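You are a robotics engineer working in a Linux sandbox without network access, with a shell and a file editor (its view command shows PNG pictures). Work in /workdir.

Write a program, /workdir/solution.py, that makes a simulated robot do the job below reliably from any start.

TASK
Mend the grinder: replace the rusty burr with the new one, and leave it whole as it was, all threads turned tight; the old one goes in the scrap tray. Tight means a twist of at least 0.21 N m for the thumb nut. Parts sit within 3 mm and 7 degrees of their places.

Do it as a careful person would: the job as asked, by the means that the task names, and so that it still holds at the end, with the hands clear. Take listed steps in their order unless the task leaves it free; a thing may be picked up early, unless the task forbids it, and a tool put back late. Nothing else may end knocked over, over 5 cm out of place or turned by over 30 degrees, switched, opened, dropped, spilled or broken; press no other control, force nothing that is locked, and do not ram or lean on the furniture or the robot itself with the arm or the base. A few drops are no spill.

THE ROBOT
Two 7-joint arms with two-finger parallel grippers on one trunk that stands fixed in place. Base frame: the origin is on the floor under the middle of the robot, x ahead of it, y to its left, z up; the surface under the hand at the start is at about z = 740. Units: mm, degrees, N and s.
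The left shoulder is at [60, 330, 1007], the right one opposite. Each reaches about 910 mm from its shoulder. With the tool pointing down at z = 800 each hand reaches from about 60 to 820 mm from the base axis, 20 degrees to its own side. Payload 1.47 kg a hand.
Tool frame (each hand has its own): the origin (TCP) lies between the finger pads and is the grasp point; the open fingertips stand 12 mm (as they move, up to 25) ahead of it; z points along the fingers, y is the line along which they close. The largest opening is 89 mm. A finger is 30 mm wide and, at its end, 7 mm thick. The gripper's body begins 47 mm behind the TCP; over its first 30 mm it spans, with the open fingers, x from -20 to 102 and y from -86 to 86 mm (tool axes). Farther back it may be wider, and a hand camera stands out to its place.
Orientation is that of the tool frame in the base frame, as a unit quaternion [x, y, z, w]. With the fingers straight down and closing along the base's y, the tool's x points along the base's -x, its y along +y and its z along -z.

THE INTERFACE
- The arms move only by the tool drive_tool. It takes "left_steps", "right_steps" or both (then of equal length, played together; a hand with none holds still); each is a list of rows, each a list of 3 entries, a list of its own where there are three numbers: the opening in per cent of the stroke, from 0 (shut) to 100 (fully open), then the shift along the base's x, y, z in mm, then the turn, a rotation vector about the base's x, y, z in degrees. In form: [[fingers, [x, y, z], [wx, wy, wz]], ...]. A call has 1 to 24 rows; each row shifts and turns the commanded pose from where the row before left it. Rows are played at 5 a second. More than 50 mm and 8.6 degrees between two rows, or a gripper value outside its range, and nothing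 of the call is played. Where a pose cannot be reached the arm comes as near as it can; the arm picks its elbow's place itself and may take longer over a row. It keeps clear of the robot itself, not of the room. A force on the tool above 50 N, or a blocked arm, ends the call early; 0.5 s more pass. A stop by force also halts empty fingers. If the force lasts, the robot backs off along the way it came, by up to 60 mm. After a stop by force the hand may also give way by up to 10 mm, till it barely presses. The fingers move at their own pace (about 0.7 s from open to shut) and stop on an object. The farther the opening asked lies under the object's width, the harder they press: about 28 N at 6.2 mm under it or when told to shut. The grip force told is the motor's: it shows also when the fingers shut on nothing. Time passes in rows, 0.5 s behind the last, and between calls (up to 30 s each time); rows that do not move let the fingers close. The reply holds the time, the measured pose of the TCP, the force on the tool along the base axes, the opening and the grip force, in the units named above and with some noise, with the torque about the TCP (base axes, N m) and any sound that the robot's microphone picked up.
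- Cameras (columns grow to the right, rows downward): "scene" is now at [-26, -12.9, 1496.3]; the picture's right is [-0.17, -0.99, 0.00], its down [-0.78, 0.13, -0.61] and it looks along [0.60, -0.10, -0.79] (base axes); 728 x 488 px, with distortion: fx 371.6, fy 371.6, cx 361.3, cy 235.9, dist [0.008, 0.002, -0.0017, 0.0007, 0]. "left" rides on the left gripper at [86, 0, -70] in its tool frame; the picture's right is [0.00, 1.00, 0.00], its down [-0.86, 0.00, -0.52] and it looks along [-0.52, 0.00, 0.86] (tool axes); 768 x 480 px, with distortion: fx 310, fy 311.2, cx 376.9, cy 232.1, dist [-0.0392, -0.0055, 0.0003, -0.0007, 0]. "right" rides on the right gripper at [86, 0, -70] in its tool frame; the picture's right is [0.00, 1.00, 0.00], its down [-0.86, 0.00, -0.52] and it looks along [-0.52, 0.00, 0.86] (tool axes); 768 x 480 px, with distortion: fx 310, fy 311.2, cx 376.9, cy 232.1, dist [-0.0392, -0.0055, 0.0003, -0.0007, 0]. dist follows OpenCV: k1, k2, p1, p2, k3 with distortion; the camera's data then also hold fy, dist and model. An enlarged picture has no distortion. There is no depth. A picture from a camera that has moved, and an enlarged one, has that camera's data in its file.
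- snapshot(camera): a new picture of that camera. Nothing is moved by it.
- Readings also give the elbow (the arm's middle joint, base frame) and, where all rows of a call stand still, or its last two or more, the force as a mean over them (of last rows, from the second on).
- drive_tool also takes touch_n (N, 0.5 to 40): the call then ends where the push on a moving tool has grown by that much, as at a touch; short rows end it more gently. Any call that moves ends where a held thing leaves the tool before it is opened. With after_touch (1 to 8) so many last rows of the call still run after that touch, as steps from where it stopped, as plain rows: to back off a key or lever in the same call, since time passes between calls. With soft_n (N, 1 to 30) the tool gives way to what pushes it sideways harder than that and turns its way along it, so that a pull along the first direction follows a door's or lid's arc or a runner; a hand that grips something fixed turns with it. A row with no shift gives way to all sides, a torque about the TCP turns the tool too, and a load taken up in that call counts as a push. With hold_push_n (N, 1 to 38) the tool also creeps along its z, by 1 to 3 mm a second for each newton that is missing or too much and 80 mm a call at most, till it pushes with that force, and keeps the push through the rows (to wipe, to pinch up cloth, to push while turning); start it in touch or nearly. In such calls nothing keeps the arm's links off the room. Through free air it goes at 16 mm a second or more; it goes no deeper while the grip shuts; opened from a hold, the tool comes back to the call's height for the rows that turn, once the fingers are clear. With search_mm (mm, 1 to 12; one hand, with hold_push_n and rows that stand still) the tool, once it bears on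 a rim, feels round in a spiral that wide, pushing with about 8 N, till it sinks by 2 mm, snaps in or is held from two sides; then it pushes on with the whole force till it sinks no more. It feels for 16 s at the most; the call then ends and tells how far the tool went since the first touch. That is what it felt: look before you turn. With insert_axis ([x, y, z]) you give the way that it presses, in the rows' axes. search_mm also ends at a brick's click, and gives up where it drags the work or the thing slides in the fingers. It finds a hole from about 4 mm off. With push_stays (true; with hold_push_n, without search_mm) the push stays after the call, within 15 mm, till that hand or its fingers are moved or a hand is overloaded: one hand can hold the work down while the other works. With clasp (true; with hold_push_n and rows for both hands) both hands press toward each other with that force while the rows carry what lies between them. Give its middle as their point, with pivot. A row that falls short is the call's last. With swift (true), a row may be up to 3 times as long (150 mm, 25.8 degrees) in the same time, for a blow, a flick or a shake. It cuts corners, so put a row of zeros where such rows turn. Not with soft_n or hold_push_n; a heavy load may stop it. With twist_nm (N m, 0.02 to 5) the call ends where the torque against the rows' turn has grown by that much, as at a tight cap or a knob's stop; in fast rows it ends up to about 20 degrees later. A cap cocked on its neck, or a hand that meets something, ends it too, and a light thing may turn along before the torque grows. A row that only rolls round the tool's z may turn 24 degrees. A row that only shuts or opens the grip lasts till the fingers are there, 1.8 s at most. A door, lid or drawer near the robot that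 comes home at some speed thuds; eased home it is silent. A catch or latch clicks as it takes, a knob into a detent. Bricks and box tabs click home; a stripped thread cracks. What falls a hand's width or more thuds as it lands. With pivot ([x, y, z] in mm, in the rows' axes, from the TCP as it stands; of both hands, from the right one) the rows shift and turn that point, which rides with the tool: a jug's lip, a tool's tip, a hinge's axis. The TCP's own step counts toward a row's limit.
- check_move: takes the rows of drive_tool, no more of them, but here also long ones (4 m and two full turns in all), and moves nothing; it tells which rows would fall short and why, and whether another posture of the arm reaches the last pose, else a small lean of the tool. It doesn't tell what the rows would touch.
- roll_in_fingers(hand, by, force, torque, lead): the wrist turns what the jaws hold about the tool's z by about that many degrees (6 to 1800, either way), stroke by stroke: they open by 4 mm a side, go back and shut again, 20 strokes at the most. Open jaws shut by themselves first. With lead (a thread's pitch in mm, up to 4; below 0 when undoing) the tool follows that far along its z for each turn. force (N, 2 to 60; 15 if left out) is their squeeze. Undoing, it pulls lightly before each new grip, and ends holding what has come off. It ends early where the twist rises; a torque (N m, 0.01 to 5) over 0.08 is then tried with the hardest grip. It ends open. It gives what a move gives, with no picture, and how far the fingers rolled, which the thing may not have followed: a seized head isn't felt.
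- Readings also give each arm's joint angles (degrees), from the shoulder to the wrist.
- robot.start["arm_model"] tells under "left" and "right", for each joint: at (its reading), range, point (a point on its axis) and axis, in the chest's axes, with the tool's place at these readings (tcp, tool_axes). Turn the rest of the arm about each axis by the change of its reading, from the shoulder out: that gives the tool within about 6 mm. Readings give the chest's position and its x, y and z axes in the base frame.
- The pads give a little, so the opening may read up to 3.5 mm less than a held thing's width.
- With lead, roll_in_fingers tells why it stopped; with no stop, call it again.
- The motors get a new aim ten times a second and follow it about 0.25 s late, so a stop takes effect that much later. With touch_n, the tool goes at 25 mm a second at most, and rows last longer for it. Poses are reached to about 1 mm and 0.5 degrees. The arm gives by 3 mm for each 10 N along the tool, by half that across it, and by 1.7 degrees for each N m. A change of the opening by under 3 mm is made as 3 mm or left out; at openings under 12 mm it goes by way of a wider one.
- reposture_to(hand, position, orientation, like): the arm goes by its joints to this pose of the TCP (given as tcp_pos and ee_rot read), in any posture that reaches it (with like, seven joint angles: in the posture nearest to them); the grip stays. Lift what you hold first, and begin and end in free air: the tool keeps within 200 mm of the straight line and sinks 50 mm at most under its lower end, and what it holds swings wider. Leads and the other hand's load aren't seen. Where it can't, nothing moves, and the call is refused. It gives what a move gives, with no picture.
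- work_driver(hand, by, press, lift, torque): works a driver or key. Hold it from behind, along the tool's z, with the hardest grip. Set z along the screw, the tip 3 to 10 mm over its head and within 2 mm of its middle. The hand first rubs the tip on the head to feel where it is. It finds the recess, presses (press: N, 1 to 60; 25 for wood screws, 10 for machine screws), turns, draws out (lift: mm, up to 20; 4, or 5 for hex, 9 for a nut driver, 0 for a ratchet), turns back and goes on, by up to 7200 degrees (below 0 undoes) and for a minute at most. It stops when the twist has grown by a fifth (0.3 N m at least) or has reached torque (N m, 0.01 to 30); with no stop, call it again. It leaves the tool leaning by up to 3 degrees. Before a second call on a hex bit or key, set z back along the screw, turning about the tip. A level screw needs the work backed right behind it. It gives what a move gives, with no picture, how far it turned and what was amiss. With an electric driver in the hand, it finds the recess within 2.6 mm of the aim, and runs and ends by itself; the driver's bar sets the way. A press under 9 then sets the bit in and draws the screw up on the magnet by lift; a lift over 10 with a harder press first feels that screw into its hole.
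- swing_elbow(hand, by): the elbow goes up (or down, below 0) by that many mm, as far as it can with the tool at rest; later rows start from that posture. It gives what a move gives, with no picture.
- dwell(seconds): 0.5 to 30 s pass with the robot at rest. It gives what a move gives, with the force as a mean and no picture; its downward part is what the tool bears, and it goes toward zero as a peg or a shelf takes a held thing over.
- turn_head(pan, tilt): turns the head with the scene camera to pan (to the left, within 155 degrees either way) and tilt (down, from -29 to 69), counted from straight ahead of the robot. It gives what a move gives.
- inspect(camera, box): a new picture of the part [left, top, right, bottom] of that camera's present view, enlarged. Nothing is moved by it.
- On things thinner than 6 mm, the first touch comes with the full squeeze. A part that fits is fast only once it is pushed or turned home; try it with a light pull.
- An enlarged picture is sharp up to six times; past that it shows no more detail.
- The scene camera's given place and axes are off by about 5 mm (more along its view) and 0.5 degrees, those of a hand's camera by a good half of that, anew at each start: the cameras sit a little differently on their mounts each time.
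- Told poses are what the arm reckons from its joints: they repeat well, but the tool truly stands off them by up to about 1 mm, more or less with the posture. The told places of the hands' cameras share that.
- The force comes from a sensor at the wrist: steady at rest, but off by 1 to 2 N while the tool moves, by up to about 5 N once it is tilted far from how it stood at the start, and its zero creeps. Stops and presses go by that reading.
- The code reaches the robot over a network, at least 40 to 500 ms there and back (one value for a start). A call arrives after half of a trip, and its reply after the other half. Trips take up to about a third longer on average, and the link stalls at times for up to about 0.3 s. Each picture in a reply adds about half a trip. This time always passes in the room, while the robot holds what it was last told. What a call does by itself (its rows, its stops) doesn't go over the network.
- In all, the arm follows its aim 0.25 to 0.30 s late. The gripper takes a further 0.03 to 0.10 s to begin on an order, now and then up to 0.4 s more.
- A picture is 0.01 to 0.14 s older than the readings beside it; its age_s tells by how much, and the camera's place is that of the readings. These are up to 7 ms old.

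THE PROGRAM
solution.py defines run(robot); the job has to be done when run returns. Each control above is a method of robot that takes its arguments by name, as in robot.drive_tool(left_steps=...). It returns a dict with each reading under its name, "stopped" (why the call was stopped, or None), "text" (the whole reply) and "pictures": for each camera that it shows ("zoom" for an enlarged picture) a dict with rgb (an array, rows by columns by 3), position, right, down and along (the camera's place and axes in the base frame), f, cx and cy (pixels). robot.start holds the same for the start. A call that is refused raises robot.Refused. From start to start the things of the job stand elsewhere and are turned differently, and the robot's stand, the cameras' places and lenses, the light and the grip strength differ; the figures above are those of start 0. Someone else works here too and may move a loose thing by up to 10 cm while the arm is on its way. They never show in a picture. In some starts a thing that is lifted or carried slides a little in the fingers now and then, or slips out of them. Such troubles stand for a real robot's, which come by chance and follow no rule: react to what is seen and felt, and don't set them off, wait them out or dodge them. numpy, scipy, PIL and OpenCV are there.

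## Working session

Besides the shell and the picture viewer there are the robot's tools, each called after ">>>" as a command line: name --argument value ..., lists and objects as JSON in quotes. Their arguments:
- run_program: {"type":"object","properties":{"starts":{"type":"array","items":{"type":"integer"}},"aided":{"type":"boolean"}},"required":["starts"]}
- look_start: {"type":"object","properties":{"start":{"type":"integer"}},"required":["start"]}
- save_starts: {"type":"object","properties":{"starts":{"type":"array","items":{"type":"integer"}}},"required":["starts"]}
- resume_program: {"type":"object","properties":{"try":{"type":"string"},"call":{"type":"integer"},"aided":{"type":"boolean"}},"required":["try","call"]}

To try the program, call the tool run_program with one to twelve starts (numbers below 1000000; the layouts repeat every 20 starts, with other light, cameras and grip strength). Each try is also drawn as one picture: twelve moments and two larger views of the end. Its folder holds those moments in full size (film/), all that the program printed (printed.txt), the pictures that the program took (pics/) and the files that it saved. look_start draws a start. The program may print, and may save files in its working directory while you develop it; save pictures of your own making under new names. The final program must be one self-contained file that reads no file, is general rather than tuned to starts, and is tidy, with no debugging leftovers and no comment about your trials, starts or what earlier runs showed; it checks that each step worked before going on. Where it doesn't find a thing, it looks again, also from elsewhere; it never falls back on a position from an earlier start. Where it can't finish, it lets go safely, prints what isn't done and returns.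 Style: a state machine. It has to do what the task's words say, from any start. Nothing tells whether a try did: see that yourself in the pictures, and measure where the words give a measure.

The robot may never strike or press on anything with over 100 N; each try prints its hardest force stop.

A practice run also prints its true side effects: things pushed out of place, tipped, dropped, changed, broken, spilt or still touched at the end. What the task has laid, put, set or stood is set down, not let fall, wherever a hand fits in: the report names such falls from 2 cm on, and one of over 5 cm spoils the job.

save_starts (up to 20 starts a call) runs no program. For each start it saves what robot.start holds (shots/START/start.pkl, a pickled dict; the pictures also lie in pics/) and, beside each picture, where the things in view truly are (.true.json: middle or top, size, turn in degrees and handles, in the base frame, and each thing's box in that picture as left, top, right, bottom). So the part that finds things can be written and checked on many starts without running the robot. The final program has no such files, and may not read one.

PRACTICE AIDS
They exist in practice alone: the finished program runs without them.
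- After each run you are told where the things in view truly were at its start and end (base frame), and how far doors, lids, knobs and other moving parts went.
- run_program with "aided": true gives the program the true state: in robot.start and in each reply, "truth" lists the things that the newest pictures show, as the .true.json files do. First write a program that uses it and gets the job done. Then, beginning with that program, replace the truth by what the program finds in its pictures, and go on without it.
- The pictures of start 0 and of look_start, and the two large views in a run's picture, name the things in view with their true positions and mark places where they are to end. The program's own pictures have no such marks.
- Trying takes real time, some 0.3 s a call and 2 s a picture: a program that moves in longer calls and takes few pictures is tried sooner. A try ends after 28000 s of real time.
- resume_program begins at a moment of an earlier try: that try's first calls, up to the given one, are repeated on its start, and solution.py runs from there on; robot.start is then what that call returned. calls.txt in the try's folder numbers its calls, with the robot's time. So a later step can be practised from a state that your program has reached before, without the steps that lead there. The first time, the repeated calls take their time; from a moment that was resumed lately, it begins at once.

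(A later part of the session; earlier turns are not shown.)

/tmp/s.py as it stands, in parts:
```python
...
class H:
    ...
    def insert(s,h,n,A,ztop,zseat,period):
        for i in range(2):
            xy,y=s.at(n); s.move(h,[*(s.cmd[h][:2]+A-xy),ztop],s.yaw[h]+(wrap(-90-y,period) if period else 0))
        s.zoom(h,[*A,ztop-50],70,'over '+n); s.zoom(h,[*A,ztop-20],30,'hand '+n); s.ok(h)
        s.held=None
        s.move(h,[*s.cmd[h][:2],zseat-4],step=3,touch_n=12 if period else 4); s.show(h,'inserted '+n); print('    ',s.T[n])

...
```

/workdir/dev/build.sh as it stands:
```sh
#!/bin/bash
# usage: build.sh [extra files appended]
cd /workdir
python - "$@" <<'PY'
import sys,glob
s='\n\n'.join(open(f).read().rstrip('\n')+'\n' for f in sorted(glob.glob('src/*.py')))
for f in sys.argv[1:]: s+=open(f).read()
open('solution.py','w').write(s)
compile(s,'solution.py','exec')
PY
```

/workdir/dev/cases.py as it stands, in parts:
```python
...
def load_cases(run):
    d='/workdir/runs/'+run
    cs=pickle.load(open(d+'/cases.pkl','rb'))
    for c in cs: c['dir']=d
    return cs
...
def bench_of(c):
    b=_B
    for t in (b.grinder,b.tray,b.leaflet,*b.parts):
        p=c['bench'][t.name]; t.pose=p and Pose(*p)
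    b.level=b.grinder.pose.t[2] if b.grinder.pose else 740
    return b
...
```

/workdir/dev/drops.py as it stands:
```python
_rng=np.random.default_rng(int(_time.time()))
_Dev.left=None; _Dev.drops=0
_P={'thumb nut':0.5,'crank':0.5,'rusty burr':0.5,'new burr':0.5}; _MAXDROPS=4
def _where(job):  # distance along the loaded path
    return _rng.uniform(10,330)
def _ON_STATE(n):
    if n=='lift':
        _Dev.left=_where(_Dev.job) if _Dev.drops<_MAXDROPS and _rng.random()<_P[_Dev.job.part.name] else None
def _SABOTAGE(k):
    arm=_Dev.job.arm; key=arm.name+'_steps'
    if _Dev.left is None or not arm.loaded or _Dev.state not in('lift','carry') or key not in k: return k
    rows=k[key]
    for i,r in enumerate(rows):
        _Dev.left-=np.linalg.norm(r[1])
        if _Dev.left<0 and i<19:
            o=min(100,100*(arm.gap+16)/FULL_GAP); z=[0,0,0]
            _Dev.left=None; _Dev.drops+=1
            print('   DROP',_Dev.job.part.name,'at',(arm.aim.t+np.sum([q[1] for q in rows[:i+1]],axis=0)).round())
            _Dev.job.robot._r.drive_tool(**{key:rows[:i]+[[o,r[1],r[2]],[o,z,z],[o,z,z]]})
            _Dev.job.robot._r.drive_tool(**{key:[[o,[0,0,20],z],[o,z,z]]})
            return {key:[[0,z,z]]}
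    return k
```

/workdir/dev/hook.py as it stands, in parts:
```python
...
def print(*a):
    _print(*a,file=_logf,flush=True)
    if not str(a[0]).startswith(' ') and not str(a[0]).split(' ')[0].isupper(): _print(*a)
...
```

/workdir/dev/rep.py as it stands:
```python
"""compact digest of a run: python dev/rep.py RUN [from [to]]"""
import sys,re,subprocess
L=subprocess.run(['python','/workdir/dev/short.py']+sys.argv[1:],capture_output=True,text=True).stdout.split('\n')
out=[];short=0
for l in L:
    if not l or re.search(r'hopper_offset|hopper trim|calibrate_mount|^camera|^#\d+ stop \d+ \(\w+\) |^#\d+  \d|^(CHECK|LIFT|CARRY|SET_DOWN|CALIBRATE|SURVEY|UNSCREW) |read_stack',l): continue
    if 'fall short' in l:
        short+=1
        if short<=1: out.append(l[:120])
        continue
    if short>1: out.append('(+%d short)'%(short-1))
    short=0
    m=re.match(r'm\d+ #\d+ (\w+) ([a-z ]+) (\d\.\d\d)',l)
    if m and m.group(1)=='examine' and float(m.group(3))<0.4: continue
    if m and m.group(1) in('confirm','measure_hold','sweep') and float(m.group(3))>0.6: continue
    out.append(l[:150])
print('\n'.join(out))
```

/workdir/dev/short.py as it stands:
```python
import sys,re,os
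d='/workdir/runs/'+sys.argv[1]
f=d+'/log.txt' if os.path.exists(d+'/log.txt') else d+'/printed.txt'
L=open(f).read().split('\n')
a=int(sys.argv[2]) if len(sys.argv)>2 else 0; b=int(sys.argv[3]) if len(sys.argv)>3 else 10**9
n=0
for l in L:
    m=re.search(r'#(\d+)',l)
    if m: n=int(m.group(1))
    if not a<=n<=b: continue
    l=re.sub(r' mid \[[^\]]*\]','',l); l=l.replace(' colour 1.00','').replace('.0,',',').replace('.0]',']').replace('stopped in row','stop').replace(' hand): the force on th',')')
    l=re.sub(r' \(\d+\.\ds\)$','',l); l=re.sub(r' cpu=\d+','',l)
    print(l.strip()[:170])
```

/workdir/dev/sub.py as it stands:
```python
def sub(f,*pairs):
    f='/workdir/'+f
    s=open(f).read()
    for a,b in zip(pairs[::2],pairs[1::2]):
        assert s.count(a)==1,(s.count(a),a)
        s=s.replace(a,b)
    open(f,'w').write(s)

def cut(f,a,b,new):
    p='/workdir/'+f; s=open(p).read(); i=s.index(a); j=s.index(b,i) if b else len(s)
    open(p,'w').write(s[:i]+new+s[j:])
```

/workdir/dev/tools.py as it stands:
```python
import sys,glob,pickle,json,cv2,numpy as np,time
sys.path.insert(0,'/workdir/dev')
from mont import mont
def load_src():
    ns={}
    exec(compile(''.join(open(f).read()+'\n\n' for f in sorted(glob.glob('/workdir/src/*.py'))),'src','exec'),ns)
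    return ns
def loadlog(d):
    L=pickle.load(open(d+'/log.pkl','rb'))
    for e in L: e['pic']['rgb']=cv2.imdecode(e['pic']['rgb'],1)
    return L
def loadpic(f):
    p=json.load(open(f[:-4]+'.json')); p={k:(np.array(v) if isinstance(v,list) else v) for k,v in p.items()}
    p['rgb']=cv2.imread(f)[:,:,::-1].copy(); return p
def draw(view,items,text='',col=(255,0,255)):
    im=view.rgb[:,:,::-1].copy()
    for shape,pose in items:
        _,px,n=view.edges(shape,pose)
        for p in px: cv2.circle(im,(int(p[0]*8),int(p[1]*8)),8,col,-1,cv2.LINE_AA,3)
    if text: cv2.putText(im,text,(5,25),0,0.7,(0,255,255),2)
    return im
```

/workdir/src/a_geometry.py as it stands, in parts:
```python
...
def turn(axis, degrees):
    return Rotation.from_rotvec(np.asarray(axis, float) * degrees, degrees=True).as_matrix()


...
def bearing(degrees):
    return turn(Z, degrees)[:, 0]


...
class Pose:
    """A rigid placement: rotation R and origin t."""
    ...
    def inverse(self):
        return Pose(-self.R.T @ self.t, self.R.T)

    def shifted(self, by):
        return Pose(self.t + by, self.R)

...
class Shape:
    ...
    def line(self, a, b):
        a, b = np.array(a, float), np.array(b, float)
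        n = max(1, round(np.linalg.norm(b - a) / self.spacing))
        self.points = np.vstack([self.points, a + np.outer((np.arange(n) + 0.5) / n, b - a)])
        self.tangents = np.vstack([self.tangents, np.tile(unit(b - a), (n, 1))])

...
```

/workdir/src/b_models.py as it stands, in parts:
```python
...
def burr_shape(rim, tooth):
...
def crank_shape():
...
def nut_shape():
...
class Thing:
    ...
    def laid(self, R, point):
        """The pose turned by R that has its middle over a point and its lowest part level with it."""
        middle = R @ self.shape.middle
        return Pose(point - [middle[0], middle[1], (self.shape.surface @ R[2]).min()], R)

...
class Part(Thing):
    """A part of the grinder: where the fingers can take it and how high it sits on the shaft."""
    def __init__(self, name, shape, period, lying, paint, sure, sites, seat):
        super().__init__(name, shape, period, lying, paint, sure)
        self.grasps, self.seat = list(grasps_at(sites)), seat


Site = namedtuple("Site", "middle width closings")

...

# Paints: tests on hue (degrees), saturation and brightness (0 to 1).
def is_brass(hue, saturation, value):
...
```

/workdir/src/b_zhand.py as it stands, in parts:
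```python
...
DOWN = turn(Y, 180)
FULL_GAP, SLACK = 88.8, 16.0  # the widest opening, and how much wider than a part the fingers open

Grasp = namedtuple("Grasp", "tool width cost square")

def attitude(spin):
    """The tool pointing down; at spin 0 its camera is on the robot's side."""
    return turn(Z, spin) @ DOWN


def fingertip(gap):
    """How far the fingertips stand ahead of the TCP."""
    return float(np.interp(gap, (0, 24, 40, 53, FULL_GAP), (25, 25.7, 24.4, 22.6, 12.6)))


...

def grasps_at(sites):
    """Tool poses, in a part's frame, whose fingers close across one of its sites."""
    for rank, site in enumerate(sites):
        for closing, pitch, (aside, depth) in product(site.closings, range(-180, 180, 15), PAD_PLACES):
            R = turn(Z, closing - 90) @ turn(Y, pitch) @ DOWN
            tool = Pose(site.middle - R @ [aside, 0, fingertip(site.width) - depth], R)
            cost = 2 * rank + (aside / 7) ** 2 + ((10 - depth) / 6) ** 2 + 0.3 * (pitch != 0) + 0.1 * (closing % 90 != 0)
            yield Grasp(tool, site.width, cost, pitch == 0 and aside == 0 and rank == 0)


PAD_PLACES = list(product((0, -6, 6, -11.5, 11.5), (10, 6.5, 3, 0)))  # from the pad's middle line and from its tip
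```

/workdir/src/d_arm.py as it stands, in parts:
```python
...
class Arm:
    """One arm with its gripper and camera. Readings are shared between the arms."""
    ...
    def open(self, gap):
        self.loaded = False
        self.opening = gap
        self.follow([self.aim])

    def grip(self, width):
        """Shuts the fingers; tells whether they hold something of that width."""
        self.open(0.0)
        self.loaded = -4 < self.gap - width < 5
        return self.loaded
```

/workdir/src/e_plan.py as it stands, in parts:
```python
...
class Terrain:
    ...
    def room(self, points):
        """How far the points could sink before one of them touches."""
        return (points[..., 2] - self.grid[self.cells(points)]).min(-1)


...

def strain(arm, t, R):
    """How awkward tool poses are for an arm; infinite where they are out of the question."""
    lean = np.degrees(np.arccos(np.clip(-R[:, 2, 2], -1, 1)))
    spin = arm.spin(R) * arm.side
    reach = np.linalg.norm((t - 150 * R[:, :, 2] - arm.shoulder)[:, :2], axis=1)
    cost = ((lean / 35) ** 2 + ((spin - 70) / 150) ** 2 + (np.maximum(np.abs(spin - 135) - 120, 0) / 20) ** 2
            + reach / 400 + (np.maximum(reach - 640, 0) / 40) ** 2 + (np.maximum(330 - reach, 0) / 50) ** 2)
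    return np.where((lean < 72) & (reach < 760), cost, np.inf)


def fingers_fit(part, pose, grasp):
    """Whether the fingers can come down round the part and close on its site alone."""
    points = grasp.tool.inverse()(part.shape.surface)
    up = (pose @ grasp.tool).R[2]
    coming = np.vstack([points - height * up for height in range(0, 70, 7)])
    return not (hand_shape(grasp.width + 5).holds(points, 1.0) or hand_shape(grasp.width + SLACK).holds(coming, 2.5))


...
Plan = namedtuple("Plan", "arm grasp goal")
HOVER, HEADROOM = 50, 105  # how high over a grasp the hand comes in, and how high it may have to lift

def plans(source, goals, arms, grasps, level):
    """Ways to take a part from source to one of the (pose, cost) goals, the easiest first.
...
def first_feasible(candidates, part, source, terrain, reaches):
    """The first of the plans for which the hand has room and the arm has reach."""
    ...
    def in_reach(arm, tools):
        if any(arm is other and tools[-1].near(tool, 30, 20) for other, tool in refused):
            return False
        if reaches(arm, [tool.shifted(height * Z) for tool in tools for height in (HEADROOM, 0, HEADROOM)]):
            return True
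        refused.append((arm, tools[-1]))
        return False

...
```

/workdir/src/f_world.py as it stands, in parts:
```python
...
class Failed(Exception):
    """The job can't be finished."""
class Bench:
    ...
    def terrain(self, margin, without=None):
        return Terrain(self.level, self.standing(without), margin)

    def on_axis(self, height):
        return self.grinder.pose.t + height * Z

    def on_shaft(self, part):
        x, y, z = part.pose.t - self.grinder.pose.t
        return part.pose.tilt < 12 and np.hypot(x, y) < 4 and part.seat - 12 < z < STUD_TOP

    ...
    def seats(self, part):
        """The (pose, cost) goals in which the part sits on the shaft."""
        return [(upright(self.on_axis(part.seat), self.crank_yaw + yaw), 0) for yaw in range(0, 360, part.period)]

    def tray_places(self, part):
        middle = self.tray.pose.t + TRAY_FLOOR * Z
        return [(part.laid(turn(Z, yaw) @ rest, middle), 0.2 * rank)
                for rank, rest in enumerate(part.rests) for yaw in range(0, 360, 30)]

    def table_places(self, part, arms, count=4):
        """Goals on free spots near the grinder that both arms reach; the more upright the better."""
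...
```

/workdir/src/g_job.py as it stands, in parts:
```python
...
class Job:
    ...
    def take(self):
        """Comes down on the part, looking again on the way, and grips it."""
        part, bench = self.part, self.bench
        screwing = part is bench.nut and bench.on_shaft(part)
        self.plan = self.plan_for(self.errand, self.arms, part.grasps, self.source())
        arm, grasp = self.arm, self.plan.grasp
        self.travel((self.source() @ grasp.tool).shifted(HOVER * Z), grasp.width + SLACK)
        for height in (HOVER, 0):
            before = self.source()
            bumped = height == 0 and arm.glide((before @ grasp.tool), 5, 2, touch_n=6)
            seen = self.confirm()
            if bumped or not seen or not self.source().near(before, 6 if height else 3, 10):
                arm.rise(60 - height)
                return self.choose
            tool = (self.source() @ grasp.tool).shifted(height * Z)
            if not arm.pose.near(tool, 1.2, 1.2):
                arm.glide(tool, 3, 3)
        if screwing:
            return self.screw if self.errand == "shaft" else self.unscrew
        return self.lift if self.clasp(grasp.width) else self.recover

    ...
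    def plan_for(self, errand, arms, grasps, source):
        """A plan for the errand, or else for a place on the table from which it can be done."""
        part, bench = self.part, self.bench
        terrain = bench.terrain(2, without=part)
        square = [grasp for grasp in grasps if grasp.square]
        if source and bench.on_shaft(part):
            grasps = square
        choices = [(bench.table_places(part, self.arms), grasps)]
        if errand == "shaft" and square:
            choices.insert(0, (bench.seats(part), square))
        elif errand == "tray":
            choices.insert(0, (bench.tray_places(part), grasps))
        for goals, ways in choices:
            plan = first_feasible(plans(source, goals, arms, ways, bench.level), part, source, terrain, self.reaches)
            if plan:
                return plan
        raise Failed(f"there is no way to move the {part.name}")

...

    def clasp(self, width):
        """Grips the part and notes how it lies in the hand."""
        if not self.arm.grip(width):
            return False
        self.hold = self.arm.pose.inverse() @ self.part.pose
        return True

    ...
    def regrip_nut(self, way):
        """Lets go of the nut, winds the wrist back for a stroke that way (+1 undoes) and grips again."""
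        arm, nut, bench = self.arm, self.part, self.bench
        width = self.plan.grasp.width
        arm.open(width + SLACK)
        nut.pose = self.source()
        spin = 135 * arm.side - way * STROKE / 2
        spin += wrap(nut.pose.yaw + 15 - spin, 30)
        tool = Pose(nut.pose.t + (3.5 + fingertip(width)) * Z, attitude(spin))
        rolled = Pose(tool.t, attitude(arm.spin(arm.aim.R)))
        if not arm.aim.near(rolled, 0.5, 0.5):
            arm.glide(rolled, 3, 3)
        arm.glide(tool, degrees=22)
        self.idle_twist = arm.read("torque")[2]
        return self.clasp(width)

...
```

```bash
cd /workdir && python dev/rep.py 022_start1 85| cut -c1-140; echo; grep -c . runs/022_start1/joints.txt; grep repo runs/022_start1/joints.txt | head -4; awk '{k=$3$4; if(k!=p) print; p=k}' runs/022_start7/joints.txt | sed 's/driv //; s/\. */ /g' | cut -c1-125 | sed -n '3,60p' | grep "lift\|mount\|screw"
```

```text
plan left from - to [410.  91. 770.] spin 135 lean 1 goal [410.0 90.0 740.8 yaw -119.7 tilt 0] cost 0.4
DROP thumb nut at [504.  61. 898.]
The thumb nut slipped out of the fingers.
RECOVER #99 t=204 left thumb nut table
m025 #113 search_hopper thumb nut 0.00 None TRUE [496, 73, 751] yaw 37.0 tilt 24
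m026 #113 tumbled thumb nut 0.08 [533.7 -15.4 894.2 yaw -71.7 tilt 60.7] TRUE [496, 73, 751] yaw 37.0 tilt 24
FIND #113 t=228 right thumb nut None
strays #114 hand [[485, 71]]  TRUE [496, 73, 751] yaw 37.0 tilt 24
strays #120 head [[1021, 504]]  TRUE [496, 73, 751] yaw 37.0 tilt 24
strays #124 hand [[486, 76]]  TRUE [496, 73, 751] yaw 37.0 tilt 24
strays #127 hand []  TRUE [496, 73, 751] yaw 37.0 tilt 24
strays #130 hand [[490, 78]]  TRUE [496, 73, 751] yaw 37.0 tilt 24
strays #133 hand []  TRUE [496, 73, 751] yaw 37.0 tilt 24
strays #138 hand []  TRUE [496, 73, 751] yaw 37.0 tilt 24
strays #141 hand []  TRUE [496, 73, 751] yaw 37.0 tilt 24
strays #144 hand []  TRUE [496, 73, 751] yaw 37.0 tilt 24
strays #149 hand []  TRUE [496, 73, 751] yaw 37.0 tilt 24
m033 #162 search_hopper thumb nut 0.00 None TRUE [496, 73, 751] yaw 37.0 tilt 24
m034 #162 tumbled thumb nut 0.07 [534.0 -13.3 894.8 yaw -73.6 tilt 64.9] colour 0.40 TRUE [496, 73, 751] yaw 37.0 tilt 24
strays #166 hand []  TRUE [496, 73, 751] yaw 37.0 tilt 24
strays #169 head [[1021, 502], [194, -251], [478, 65]]  TRUE [496, 73, 751] yaw 37.0 tilt 24
m044 #176 tumbled thumb nut 0.08 [181.4 -268.1 755.3 yaw -0.2 tilt 74.5] colour 0.62 TRUE [496, 73, 751] yaw 37.0 tilt 24
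m054 #189 tumbled thumb nut 0.62 [498.2 72.7 747.3 yaw -175.0 tilt 23.9] TRUE [496, 73, 751] yaw 37.0 tilt 24
TAKE #189 t=374 left crank table
plan left from [570.  41. 906.] spin 90 lean 0 to [350. 127. 770.] spin 90 lean 0 goal [349.8 127.3 740.8 yaw -89.7 tilt 0] cost 0.0
m058 #196 confirm crank 0.59 [569.8 39.7 877.4 yaw -90.3 tilt 1] TRUE [570, 2, 896] yaw -90.0 tilt 3
plan left from - to [350. 129. 770.] spin 91 lean 4 goal [349.8 127.3 740.8 yaw -89.7 tilt 0] cost 0.0
DROP crank at [511.  64. 914.]
The crank slipped out of the fingers.
RECOVER #201 t=398 left crank table
m063 #217 search_hopper crank 0.07 [572.0 41.7 906.1 yaw -46.0 tilt 0.3] TRUE [239, 163, 753] yaw -127.0 tilt 87
m064 #217 tumbled crank 0.12 [621.9 71.0 895.3 yaw -107.5 tilt 77.3] TRUE [239, 163, 753] yaw -127.0 tilt 87
FIND #217 t=426 right crank None
strays #218 hand []  TRUE [239, 163, 753] yaw -127.0 tilt 87
strays #221 head [[274, 186], [253, 144], [640, -74]]  TRUE [239, 163, 753] yaw -127.0 tilt 87
m066 #224 examine crank 0.67 [278.4 179.3 753.9 yaw -126.6 tilt 88.2] TRUE [239, 163, 753] yaw -127.0 tilt 87
TAKE #224 t=467 right rusty burr tray
plan right from [570.  40. 881.] spin -90 lean 0 to [ 539. -190.  805.] spin -90 lean 0 goal [539.5 -189.7 744.8 yaw -90.0 tilt 0] cost 0.0
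plan right from - to [ 539. -190.  807.] spin -90 lean 1 goal [539.5 -189.7 744.8 yaw -90.0 tilt 0] cost 0.0
#240 stop 7 (right hand): the force on t 24 [539.3, -190.9, 806.2] F [0.4, 0.1, -1.8] T [-0.02, 0.08, 0.01] gap 24.0 J7 -56.3
TAKE #244 t=498 right new burr shaft
plan right from [672. -87. 802.] spin -98 lean 0 to [570.  39. 881.] spin -90 lean 0 goal [570.2 38.6 820.8 yaw 90.3 tilt 0] cost 0.0
plan right from - to [569.  39. 883.] spin -90 lean 1 goal [570.2 38.6 820.8 yaw 90.3 tilt 0] cost 0.0
DROP new burr at [640. -48. 890.]
The new burr slipped out of the fingers.
RECOVER #256 t=515 right new burr shaft
FIND #259 t=522 right new burr None
strays #260 hand [[674, 4]]  TRUE [670, 18, 762] yaw 152.0 tilt 112
m079 #266 examine new burr 0.48 [660.3 -5.5 772.9 yaw -112.0 tilt 111.8] TRUE [670, 18, 762] yaw 152.0 tilt 112
m083 #272 examine new burr 0.80 [659.9 -6.6 772.7 yaw -110.5 tilt 112.3] TRUE [670, 18, 762] yaw 152.0 tilt 112
TAKE #272 t=547 right new burr shaft
#275 left hand would fall short: row 13, 14 (row 13: the arm is stretched; short by 15.0 mm and 1.0 degrees; no clear po
(+1 short)
Giving up: there is no way to move the new burr.
GIVE_UP #276 t=556 left new burr shaft
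Not done: the new burr on the shaft, the crank on the shaft, the thumb nut on and tight.

172
2 repo survey left [ 331.  400. 1100.] spin 60 J [-3, -39, -7, 128, -5, 90, -129] el [-82, 329, 1268]
4 repo survey right [ 331. -399. 1100.] spin -60 J [-3, -39, -8, 128, -5, 90, -129] el [-82, -330, 1268]
7 repo calibrate left [ 330.  400. 1100.] spin 60 J [-2, -39, -8, 128, -5, 90, -128] el [-83, 334, 1268]
19 repo calibrate right [ 330. -400. 1100.] spin -60 J [-3, -38, -8, 128, -5, 90, -129] el [-82, -330, 1269]
42 unscrew left [569 41 925 ] spin 75 J [26, 24, 4, 92, -2, 64, -74] el [209, 252, 1252]
95 lift left [569 41 973 ] spin 255 J [44, 23, -18, 87, 8, 71, 100] el [187, 229, 1257]
130 lift left [569 40 956 ] spin 90 J [14, 24, 19, 89, -9, 69, -54] el [215, 273, 1255]
161 lift right [572 41 985 ] spin -90 J [24, 35, 19, 67, -11, 80, -48] el [244, -231, 1219]
181 lift left [534 192 832 ] spin 76 J [7, 15, 10, 122, -4, 43, -85] el [186, 306, 1276]
212 lift left [438 148 800 ] spin 178 J [149, -37, -110, 160, -135, 87, 143] el [249, 386, 1230]
232 lift left [430 212 831 ] spin 59 J [8, -2, 10, 144, 1, 38, -103] el [100, 315, 1302]
237 mount left [570 42 978 ] spin 90 J [19, 23, 13, 86, -5, 72, -58] el [209, 267, 1257]
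255 lift right [429 -64 799 ] spin -111 J [4, 16, 31, 131, -12, 36, -25] el [179, -294, 1277]
260 mount right [570 42 946 ] spin -91 J [15, 37, 31, 74, -19, 74, -43] el [258, -248, 1214]
278 lift right [462 81 799 ] spin -31 J [12, 40, 40, 101, -32, 52, -83] el [267, -253, 1207]
284 mount right [568 40 944 ] spin -46 J [10, 38, 39, 75, -25, 75, -85] el [264, -259, 1212]
288 screw right [570 40 932 ] spin -46 J [10, 39, 38, 76, -25, 73, -85] el [266, -260, 1210]
```

View /workdir/runs/022_start1/film.png

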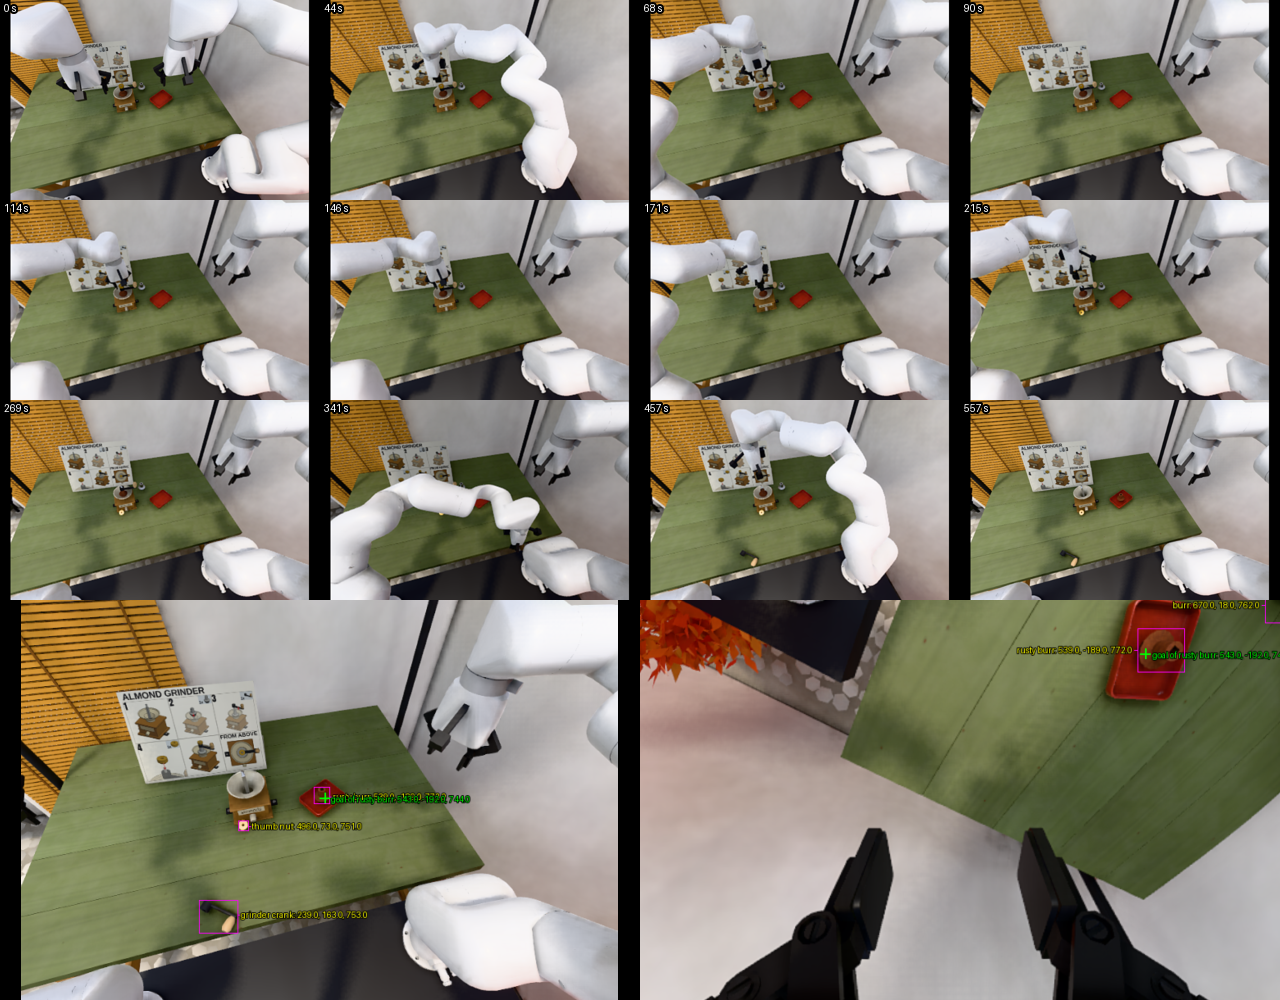

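```bash
cd /workdir && python - <<'E'
import sys,re; sys.path.insert(0,'dev')
from sub import *
cut('src/e_plan.py','def strain(arm, t, R):','def fingers_fit','''def strain(arm, t, R):
    """How awkward tool poses are for an arm; infinite where they are out of the question."""
    along = R[:, :, 2]
    lean = np.degrees(np.arccos(np.clip(-along[:, 2], -1, 1)))
    spin = arm.spin(R) * arm.side
    wrist = t - WRIST_BACK * along - arm.shoulder
    reach = np.hypot((wrist * along).sum(1), np.linalg.norm(np.cross(wrist, along), axis=1) - WRIST_ASIDE)
    cost = ((lean / 35) ** 2 + ((spin - 70) / 150) ** 2 + (np.maximum(np.abs(spin - 135) - 120, 0) / 20) ** 2
            + reach / 400 + (np.maximum(reach - 565, 0) / 40) ** 2 + (np.maximum(260 - reach, 0) / 50) ** 2)
    return np.where((lean < 72) & (reach < ARM_LENGTH), cost, np.inf)


''')
sub('src/e_plan.py','''        if reaches(arm, [tool.shifted(height * Z) for tool in tools for height in (HEADROOM, 0, HEADROOM)]):''',
'''        lifts = [HEADROOM if tool.t[2] > terrain.level + HEADROOM else HOVER for tool in tools]
        if reaches(arm, [tool.shifted(height * Z) for tool, lift in zip(tools, lifts) for height in (lift, 0, lift)]):''',
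'''and how high it may have to lift''','''and how high it lifts at the shaft''')
sub('src/b_zhand.py','''Grasp = namedtuple''','''WRIST_BACK, WRIST_ASIDE, ARM_LENGTH = 247.0, 76.0, 645.0  # the wrist joint from the TCP, and from the shoulder at most

Grasp = namedtuple''')
E
cat > dev/cover.py <<'E'
import sys; sys.path.insert(0,'/workdir/dev')
from cases import *
class A:
    def __init__(s,side): s.side=side; s.shoulder=np.array([60,330*side,1007.]); s.name='LR'[side<0]
    spin=Arm.spin
arms=[A(1),A(-1)]
def reaches(arm,poses):
    t=np.array([p.t for p in poses]); R=np.array([p.R for p in poses])
    c=strain(arm,t,R); sp=arm.spin(R)*arm.side
    return np.isfinite(c).all() and (sp>-25).all() and (sp<290).all()
def layouts():
    out=[]
    for run in ('022_start1','022_start4','022_start7','019_start8'):
        cs=load_cases(run); c=[c for c in cs if c['who']=='strays' or c['who']=='examine'][0]
        ol=[c['outline'] for c in load_cases('022_start1') if 'outline' in c][0]
        out.append((c,ol))
    return out
def sample(b,part,rng,rmax):
    ter=b.terrain(0,without=part)
    while True:
        r=rng.uniform(70,rmax); p=b.on_axis(0)+r*bearing(rng.uniform(0,360))
        pose=part.laid(turn(Z,rng.uniform(0,360))@part.rests[rng.integers(len(part.rests))],p)
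        if ter.room(pose(part.shape.sparse))>-0.5: return pose
if __name__=='__main__':
    k=int(sys.argv[1]); n=int(sys.argv[2]); rng=np.random.default_rng(1); L=layouts(); bad=[]; t0=time.time()
    for i in range(n):
        c,ol=L[i%4]; b=bench_of(c); b.outline=ol; b.crank_yaw=-90
        for p in b.parts: p.pose=None
        part=b.parts[k]; part.pose=sample(b,part,rng,170)
        goals=b.table_places(part,arms); t=time.time()
        plan=first_feasible(plans(part.pose,goals,arms,part.grasps,b.level),part,part.pose,b.terrain(2,without=part),reaches)
        if not plan: bad.append(((part.middle-b.on_axis(0))[:2].round().astype(int).tolist(),round(part.pose.tilt),round(time.time()-t)))
    print(part.name,len(bad),'/',n,bad,'%.0fs'%(time.time()-t0))
E
(timeout 500 python dev/cover.py 0 40 > /tmp/c0.txt 2>&1 &  timeout 500 python dev/cover.py 3 40 > /tmp/c3.txt 2>&1; wait); cat /tmp/c0.txt /tmp/c3.txt
```

```text
thumb nut 9 / 40 [([-96, 29], 90, 0), ([85, -16], 0, 1), ([97, 4], 90, 0), ([141, 59], 90, 0), ([-70, 53], 90, 1), ([51, -78], 90, 1), ([-118, -119], 90, 1), ([90, -7], 180, 1), ([120, 13], 90, 1)] 17s
new burr 3 / 40 [([97, 4], 62, 9), ([-99, -60], 112, 4), ([90, -7], 180, 6)] 120s
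```

```bash
cd /workdir && python - <<'E'
import sys,re; sys.path.insert(0,'dev')
from sub import *
cut('src/b_models.py','Site = namedtuple','# Paints:','''Site = namedtuple("Site", "middle width closings")  # closings: frames whose y is the line of the pinch


def crosswise(step, first=0):
    return [turn(Z, angle) for angle in range(first, 360, step)]


def make_parts():
    """The thumb nut, the crank, the rusty burr and the new burr."""
    endwise = [turn(X, 90), turn(X, -90)]
    nut = [Site(10 * Z, 29, crosswise(30, 15)), Site(7.5 * Z, 15, endwise)]
    crank = [Site(13.5 * Z, 26, crosswise(30)), Site(27 * Z + 75.8 * X, 24, crosswise(30)), Site(10 * Z, 20, endwise)]
    burr = [Site(45 * Z, 24, crosswise(15)), Site(22 * Z, 50, crosswise(45)), Site(28 * Z, 56, endwise)]
    fallen = [turn(Y, tilt) for tilt in (62, 112, 180)]
    return (Part("thumb nut", nut_shape(), 30, [turn(Y, 90) @ turn(Z, 15), turn(Y, 180)], is_brass, 0.55, nut, 156),
            Part("crank", crank_shape(), 360, [turn(X, 90), turn(X, -90)], is_black, 0.42, crank, 136),
            Part("rusty burr", burr_shape(25.1, 0.35), 90, fallen, is_rust, 0.45, burr, 80),
            Part("new burr", burr_shape(24.3, 1.2), 90, fallen, is_grey, 0.55, burr, 80))


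''')
cut('src/b_zhand.py','def grasps_at',None,'''def grasps_at(sites):
    """Tool poses, in a part's frame, whose fingers close across one of its sites.

    The site lies at some depth from the pads' tips, and may lie aside of their middle line.
    """
    for rank, site in enumerate(sites):
        for closing, pitch in product(site.closings, range(-180, 180, 15)):
            R = closing @ turn(Y, pitch) @ DOWN
            askew = 0.3 * (pitch != 0) + 0.1 * (np.abs(closing[:, 1]).max() < 0.99)
            for aside, depth in product((0, -6, 6, -11.5, 11.5), (10, 6.5, 3, 0)):
                tool = Pose(site.middle - R @ [aside, 0, fingertip(site.width) - depth], R)
                cost = 2 * rank + (aside / 7) ** 2 + ((10 - depth) / 6) ** 2 + askew
                yield Grasp(tool, site.width, cost, square=pitch == aside == rank == 0)
''')
E
(timeout 550 python dev/cover.py 0 80 > /tmp/c0.txt 2>&1;timeout 400 python dev/cover.py 1 60 > /tmp/c1.txt 2>&1) &  timeout 550 python dev/cover.py 3 80 > /tmp/c3.txt 2>&1; wait; cat /tmp/c0.txt /tmp/c1.txt /tmp/c3.txt
```

```text
thumb nut 13 / 80 [([85, -16], 0, 2), ([97, 4], 90, 1), ([-70, 53], 90, 1), ([51, -78], 90, 2), ([-118, -119], 90, 1), ([90, -7], 180, 0), ([120, 13], 90, 1), ([75, -18], 90, 1), ([-40, -79], 90, 1), ([77, -18], 180, 1), ([83, -51], 180, 1), ([108, -9], 90, 1), ([93, -32], 180, 1)] 41s
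crank 3 / 60 [([90, -7], 90, 1), ([125, -27], 90, 1), ([90, 55], 90, 1)] 64s
new burr 2 / 80 [([97, 4], 62, 8), ([90, -7], 180, 7)] 208s
```

```bash
cd /workdir && python - <<'E'
import sys,re; sys.path.insert(0,'dev')
from sub import *
sub('src/b_zhand.py','Grasp = namedtuple("Grasp", "tool width cost square")',
'''# A square grasp comes along the part's axis; give is how much narrower the part may turn out.
Grasp = namedtuple("Grasp", "tool width cost square give", defaults=(False, 4))''')
open('src/b_zhand.py','a').write('''

def rough_grasps(part):
    """Grasps from any side round a part as it lies; it swings into line as the fingers shut."""
    middle, points = part.pose(part.balance), part.pose(part.shape.surface)
    for spin, pitch, roll in product(range(0, 360, 15), range(-60, 61, 15), (0, -12, 12)):
        R = attitude(spin) @ turn(Y, pitch) @ turn(X, roll)
        x, y, _ = ((points - middle) @ R).T
        low, high = y[np.abs(x) < 18].min(), y[np.abs(x) < 18].max()
        width = 2 * int((high - low) / 2) + 2
        for depth in (8, 3) if width + SLACK < FULL_GAP else ():
            tool = Pose(middle + R @ [0, (low + high) / 2, depth - fingertip(width)], R)
            yield Grasp(part.pose.inverse() @ tool, width, (abs(roll) - depth) / 6 + width / 10, give=width - 13)
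''')
sub('src/b_models.py','self.grasps, self.seat = list(grasps_at(sites)), seat','self.grasps, self.balance, self.seat = list(grasps_at(sites)), sites[-1].middle, seat')
sub('src/d_arm.py','''    def grip(self, width):
        """Shuts the fingers; tells whether they hold something of that width."""
        self.open(0.0)
        self.loaded = -4 < self.gap - width < 5''','''    def grip(self, grasp):
        """Shuts the fingers; tells whether they hold something of the grasp's width."""
        self.open(0.0)
        self.loaded = -grasp.give < self.gap - grasp.width < 5''')
sub('src/g_job.py','self.clasp(grasp.width) else','self.clasp() else','def clasp(self, width):','def clasp(self):',
'self.arm.grip(width)','self.arm.grip(self.plan.grasp)','return self.clasp(width)','return self.clasp()')
cut('src/g_job.py','''        square = [grasp for''','''        raise Failed(f"there is no way''','''        square = [grasp for grasp in grasps if grasp.square]
        if source and bench.on_shaft(part):
            grasps = square
        places = bench.table_places(part, self.arms)
        choices = [(bench.seats(part), square)] if errand == "shaft" and square else []
        choices += [(bench.tray_places(part), grasps)] if errand == "tray" else []
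        choices += [(places, grasps)] + ([(places, list(rough_grasps(part)))] if source else [])
        for goals, ways in choices:
            plan = first_feasible(plans(source, goals, arms, ways, bench.level), part, source, terrain, self.reaches)
            if plan:
                return plan
''')
sub('dev/cover.py','''        if not plan: bad''','''        if not plan:
            plan=first_feasible(plans(part.pose,goals,arms,list(rough_grasps(part)),b.level),part,part.pose,b.terrain(2,without=part),reaches)
            if plan: print('rough',(part.middle-b.on_axis(0))[:2].round(),round(part.pose.tilt),plan.grasp.width,round(180-(part.pose@plan.grasp.tool).tilt))
        if not plan: bad''')
E
(timeout 550 python dev/cover.py 0 80 > /tmp/c0.txt 2>&1;timeout 400 python dev/cover.py 1 60 > /tmp/c1.txt 2>&1) &  timeout 550 python dev/cover.py 3 80 > /tmp/c3.txt 2>&1; wait; cat /tmp/c0.txt /tmp/c1.txt /tmp/c3.txt
```

```text
rough [-70.  53.] 90 30 45
rough [ 51. -78.] 90 28 45
rough [-118. -119.] 90 30 0
rough [-40. -79.] 90 24 30
rough [108.  -9.] 90 20 15
rough [ 93. -32.] 180 30 0
thumb nut 7 / 80 [([85, -16], 0, 1), ([97, 4], 90, 1), ([90, -7], 180, 1), ([120, 13], 90, 2), ([75, -18], 90, 2), ([77, -18], 180, 1), ([83, -51], 180, 1)] 47s
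rough [90. 55.] 90 40 12
crank 2 / 60 [([90, -7], 90, 2), ([125, -27], 90, 1)] 63s
new burr 2 / 80 [([97, 4], 62, 12), ([90, -7], 180, 9)] 205s
```

```bash
cd /workdir && dev/build.sh dev/hook.py dev/drops.py
```

```text
(no output)
```

>>> run_program --starts '[9,10,12,13,14]' --aided true

```text
start 9: the program ran to its end; ended at 694 s after 390 calls; force stops 0; side effects: none; picture: runs/023_start9/film.png
truly, at the start (base frame, mm): burr middle [521.0, 151.0, 768.0], turned -123.0 degrees; grinder crank middle [570.0, -98.0, 897.0], turned -90.0 degrees; thumb nut middle [570.0, -60.0, 903.0], turned -90.0 degrees; rusty burr middle [570.0, -60.0, 848.0], turned -90.0 degrees; scrap top [558.0, -234.0, 744.0], turned -72.0 degrees
truly, at the end (base frame, mm): burr middle [570.0, -60.0, 848.0], turned -90.0 degrees; grinder crank middle [570.0, -97.0, 897.0], turned -91.0 degrees; thumb nut middle [570.0, -60.0, 903.0], turned -82.0 degrees; rusty burr middle [556.0, -237.0, 772.0], turned -91.0 degrees; scrap top [558.0, -234.0, 744.0], turned -72.0 degrees
The thumb nut slipped out of the fingers.
The new burr slipped out of the fingers.
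The grinder is mended.

start 10: the program ran to its end; ended at 745 s after 394 calls; force stops 0; side effects: none; picture: runs/023_start10/film.png
truly, at the start (base frame, mm): burr middle [594.0, 90.0, 768.0], turned -133.0 degrees; grinder crank middle [570.0, -98.0, 897.0], turned -90.0 degrees; thumb nut middle [570.0, -60.0, 903.0], turned -90.0 degrees; rusty burr middle [570.0, -60.0, 848.0], turned -90.0 degrees; scrap top [498.0, -318.0, 744.0], turned -103.0 degrees
truly, at the end (base frame, mm): burr middle [570.0, -60.0, 848.0], turned -90.0 degrees; grinder crank middle [570.0, -98.0, 896.0], turned -90.0 degrees; thumb nut middle [546.0, -68.0, 857.0], turned -46.0 degrees; rusty burr middle [498.0, -321.0, 772.0], turned -90.0 degrees; scrap top [498.0, -318.0, 744.0], turned -103.0 degrees; scrap tray middle [498.0, -318.0, 751.0], turned -103.0 degrees
The thumb nut slipped out of the fingers.
Giving up: the thumb nut was not found.
Not done: the thumb nut on and tight.

start 12: the program ran to its end; ended at 537 s after 288 calls; force stops 0; side effects: none; picture: runs/023_start12/film.png
truly, at the start (base frame, mm): burr middle [379.0, 108.0, 768.0], turned 156.0 degrees; grinder crank middle [570.0, 2.0, 897.0], turned -90.0 degrees; thumb nut middle [570.0, 40.0, 903.0], turned -90.0 degrees; rusty burr middle [570.0, 40.0, 848.0], turned -90.0 degrees; scrap top [578.0, -198.0, 744.0], turned -88.0 degrees; scrap tray middle [578.0, -198.0, 751.0], turned -88.0 degrees
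truly, at the end (base frame, mm): burr middle [570.0, 40.0, 848.0], turned 180.0 degrees; grinder crank middle [569.0, 3.0, 897.0], turned -91.0 degrees; thumb nut middle [570.0, 40.0, 903.0], turned 130.0 degrees; rusty burr middle [584.0, -199.0, 772.0], turned -91.0 degrees; scrap top [578.0, -198.0, 744.0], turned -88.0 degrees
The new burr slipped out of the fingers.
The grinder is mended.

start 13: the program ran to its end; ended at 554 s after 293 calls; force stops 0; side effects: none; picture: runs/023_start13/film.png
truly, at the start (base frame, mm): burr middle [563.0, 153.0, 768.0], turned 87.0 degrees; grinder crank middle [570.0, -98.0, 897.0], turned -90.0 degrees; thumb nut middle [570.0, -60.0, 903.0], turned -90.0 degrees; rusty burr middle [570.0, -60.0, 848.0], turned -90.0 degrees; scrap top [579.0, -238.0, 744.0], turned -105.0 degrees
truly, at the end (base frame, mm): burr middle [570.0, -60.0, 848.0], turned 90.0 degrees; grinder crank middle [570.0, -97.0, 897.0], turned -91.0 degrees; thumb nut middle [570.0, -60.0, 903.0], turned 130.0 degrees; rusty burr middle [579.0, -237.0, 772.0], turned -90.0 degrees; scrap top [579.0, -238.0, 744.0], turned -105.0 degrees
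The new burr slipped out of the fingers.
The grinder is mended.

start 14: the program ran to its end; ended at 478 s after 283 calls; force stops 0; side effects: none; picture: runs/023_start14/film.png
truly, at the start (base frame, mm): burr middle [432.0, 88.0, 768.0], turned -158.0 degrees; grinder crank middle [570.0, -48.0, 897.0], turned -90.0 degrees; thumb nut middle [570.0, -10.0, 903.0], turned -90.0 degrees; rusty burr middle [570.0, -10.0, 848.0], turned -90.0 degrees; scrap top [657.0, -181.0, 744.0], turned -94.0 degrees; scrap tray middle [657.0, -181.0, 751.0], turned -94.0 degrees
truly, at the end (base frame, mm): burr middle [570.0, -10.0, 848.0], turned -180.0 degrees; grinder crank middle [570.0, -47.0, 897.0], turned -91.0 degrees; thumb nut middle [570.0, -10.0, 903.0], turned -110.0 degrees; rusty burr middle [660.0, -181.0, 772.0], turned -90.0 degrees; scrap top [657.0, -181.0, 744.0], turned -94.0 degrees
The new burr slipped out of the fingers.
The grinder is mended.
```

```bash
cd /workdir; grep -c DROP runs/023_start*/log.txt; python dev/rep.py 023_start10 225 300| cut -c1-150; echo; python dev/rep.py 023_start9 85 | cut -c1-140 | grep -v "^TAKE\|^MOUNT"
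```

```text
runs/023_start10/log.txt:1
runs/023_start12/log.txt:1
runs/023_start13/log.txt:1
runs/023_start14/log.txt:1
runs/023_start9/log.txt:2
strays #232 hand []  TRUE [570, -98, 896] yaw -90.0 tilt 3
strays #235 hand []  TRUE [570, -98, 896] yaw -90.0 tilt 3
strays #240 hand []  TRUE [570, -98, 896] yaw -90.0 tilt 3
strays #243 hand [[545, -377], [644, -112], [647, -68]]  TRUE [570, -98, 896] yaw -90.0 tilt 3
strays #255 hand [[723, -367]]  TRUE [570, -98, 896] yaw -90.0 tilt 3
m085 #261 examine crank 0.42 [683.3 -340.6 753.0 yaw -1.1 tilt 89.9] TRUE [570, -98, 896] yaw -90.0 tilt 3
strays #264 hand [[727, -369]]  TRUE [570, -98, 896] yaw -90.0 tilt 3
m089 #275 search_hopper crank 0.63 [568.1 -59.1 876.6 yaw -89.5 tilt 2.8] TRUE [570, -98, 896] yaw -90.0 tilt 3
TAKE #275 t=510 right thumb nut shaft
plan right from [ 411. -130.  768.] spin -74 lean 0 to [568. -60. 925.] spin -75 lean 0 goal [567.9 -59.6 896.0 yaw 0.4 tilt 0] cost 0.4
plan right from - to [569. -60. 925.] spin -75 lean 1 goal [567.9 -59.6 896.0 yaw 0.4 tilt 0] cost 0.4
DROP thumb nut at [531. -76. 946.]
The thumb nut slipped out of the fingers.
RECOVER #288 t=554 right thumb nut shaft
m096 #300 search_hopper thumb nut 0.01 [568.1 -59.9 895.8 yaw -65.5 tilt 0.5] colour 0.01 TRUE [546, -68, 857] yaw -46.0 tilt 119
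m097 #300 tumbled thumb nut 0.21 [550.4 -67.7 864.7 yaw 1.3 tilt 155] TRUE [546, -68, 857] yaw -46.0 tilt 119
FIND #300 t=569 right thumb nut None

#88 stop 5 (right hand): the force on t 9 [570.5, -60.7, 930] F [2.7, -0.4, -0.4] T [-0.02, -0.08, 0.02] gap 28.9 J7 -128.8
#94 stop 5 (right hand): the force on t 9 [571.2, -61.3, 930.7] F [0.9, -0.7, 0.2] T [-0.02, -0.03, 0.04] gap 28.9 J7 -128.2
#100 stop 5 (right hand): the force on t 9 [570.6, -61.2, 932.1] F [2.3, -0.1, 0.1] T [-0.05, -0.08, 0.01] gap 28.9 J7 -128.6
plan right from - to [ 411. -131.  769.] spin -15 lean 0 goal [410.0 -130.0 740.0 yaw 0.1 tilt 0] cost 0.4
DROP thumb nut at [510. -87. 905.]
The thumb nut slipped out of the fingers.
RECOVER #110 t=227 right thumb nut table
m037 #122 search_hopper thumb nut 0.00 None TRUE [475, -97, 755] yaw -70.0 tilt 90
m038 #122 tumbled thumb nut 0.07 [598.8 -99.3 892.5 yaw -77.8 tilt 83.1] colour 0.00 TRUE [475, -97, 755] yaw -70.0 tilt 90
FIND #122 t=242 right thumb nut None
strays #123 hand [[475, -100]]  TRUE [475, -97, 755] yaw -70.0 tilt 90
m040 #126 examine thumb nut 0.70 [466.9 -100.5 754.4 yaw 111.5 tilt 90.3] TRUE [475, -97, 755] yaw -70.0 tilt 90
plan right from [569. -61. 905.] spin -90 lean 0 to [330. -73. 769.] spin -90 lean 0 goal [329.9 -72.7 740.0 yaw -89.9 tilt 0] cost 0.0
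plan right from - to [331. -70. 769.] spin -90 lean 3 goal [329.9 -72.7 740.0 yaw -89.9 tilt 0] cost 0.0
#140 stop 8 (right hand): the force on t 24 [331.1, -68.1, 768.9] F [-0.2, -0.2, 0.2] T [0.04, 0, 0.02] gap 25.8 J7 -35.5
plan right from [569. -61. 881.] spin -90 lean 0 to [ 554. -237.  805.] spin -90 lean 0 goal [553.9 -237.1 744.0 yaw -90.0 tilt 0] cost 0.0
plan right from - to [ 555. -238.  804.] spin -90 lean 0 goal [553.9 -237.1 744.0 yaw -90.0 tilt 0] cost 0.0
#160 stop 7 (right hand): the force on t 24 [554.6, -237.5, 804.7] F [-0.1, 0.2, -2.1] T [-0.02, -0.02, 0.02] gap 23.9 J7 -74.5
plan left from [448. 109. 801.] spin 56 lean 0 to [569. -61. 881.] spin 90 lean 0 goal [568.8 -60.8 820.0 yaw 90.1 tilt 0] cost 0.0
plan left from - to [569. -61. 881.] spin 90 lean 0 goal [568.8 -60.8 820.0 yaw 90.1 tilt 0] cost 0.0
DROP new burr at [526.  -0. 929.]
The new burr slipped out of the fingers.
RECOVER #178 t=339 left new burr shaft
m060 #194 search_hopper new burr 0.15 [568.4 -59.4 819.8 yaw -64.0 tilt 0.6] TRUE [519, 24, 768] yaw -105.0 tilt 0
m061 #194 tumbled new burr 0.15 [627.9 -69.2 876.7 yaw -117.2 tilt 89.6] TRUE [519, 24, 768] yaw -105.0 tilt 0
FIND #194 t=367 left new burr None
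strays #195 hand [[511, 53]]  TRUE [519, 24, 768] yaw -105.0 tilt 0
m062 #198 examine new burr 0.89 [517.7 23.1 740.1 yaw 75.1 tilt 0.1] TRUE [519, 24, 768] yaw -105.0 tilt 0
plan right from [518.  23. 801.] spin -75 lean 0 to [569. -61. 881.] spin -60 lean 0 goal [568.8 -60.8 820.0 yaw 90.1 tilt 0] cost 0.1
plan right from - to [570. -60. 880.] spin -60 lean 1 goal [568.8 -60.8 820.0 yaw 90.1 tilt 0] cost 0.1
plan right from [330. -71. 769.] spin -90 lean 0 to [569. -61. 905.] spin -90 lean 0 goal [568.7 -60.9 876.0 yaw -89.9 tilt 0] cost 0.0
plan right from - to [570. -61. 904.] spin -91 lean 1 goal [568.7 -60.9 876.0 yaw -89.9 tilt 0] cost 0.0
plan left from [476. -97. 773.] spin 20 lean 0 to [412.  -9. 773.] spin 30 lean 0 goal [403.5 -13.8 754.4 yaw 120.1 tilt 90] cost 0.7
#250 stop 10 (left hand): the force on t 10 [475.8, -94.7, 777.3] F [-1.1, 0.1, 1.2] T [0.07, -0.15, 0.05] gap 45.2 J7 -105.5
plan left from [477. -95. 773.] spin 21 lean 4 to [412.  -9. 773.] spin 30 lean 0 goal [403.5 -13.8 754.4 yaw 120.1 tilt 90] cost 0.7
#260 stop 10 (left hand): the force on t 10 [476.4, -95, 777.2] F [-0.1, -0.3, 0.7] T [0.08, -0.06, 0] gap 45.2 J7 -105.5
plan left from [472. -97. 773.] spin 21 lean 16 to [408. -11. 773.] spin 30 lean 15 goal [403.5 -13.8 754.4 yaw 120.1 tilt 90] cost 0.7
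plan left from - to [407. -11. 773.] spin 30 lean 15 goal [403.5 -13.8 754.4 yaw 120.1 tilt 90] cost 0.7
plan right from [423.  -3. 776.] spin -150 lean 31 to [395. -26. 767.] spin -135 lean 60 goal [410.0 -10.0 744.6 yaw 60.1 tilt 0] cost 3.2
plan right from - to [395. -25. 767.] spin -136 lean 61 goal [410.0 -10.0 745.2 yaw 60.1 tilt 0] cost 3.2
#303 stop 9 (right hand): the force on t 24 [394.2, -25.7, 765.1] F [0.6, -0.1, -0.8] T [0.11, -0.03, 0.04] gap 29.3 J7 -8.3
plan right from [407. -10. 772.] spin -75 lean 0 to [568. -61. 925.] spin -75 lean 0 goal [568.5 -60.7 896.0 yaw 60.1 tilt 0] cost 0.4
plan right from - to [569. -59. 927.] spin -75 lean 1 goal [568.5 -60.7 896.0 yaw 60.1 tilt 0] cost 0.4
#327 stop 10 (right hand): the force on  15 [569, -59.3, 935.2] F [-0.1, 0.4, 0.2] T [0.05, -0.06, 0.03] gap 28.9 J7 -58.2
SCREW #328 t=570 right thumb nut shaft
#368 stop 20 (right hand): the torque gr 20 [570, -61.2, 925.5] F [0.1, -0.5, 0.1] T [-0.01, -0.09, -0.08] gap 29.3 J7 106.9
TIGHTEN #368 t=668 right thumb nut shaft
FINISH #385 t=689 right thumb nut shaft
The grinder is mended.
```

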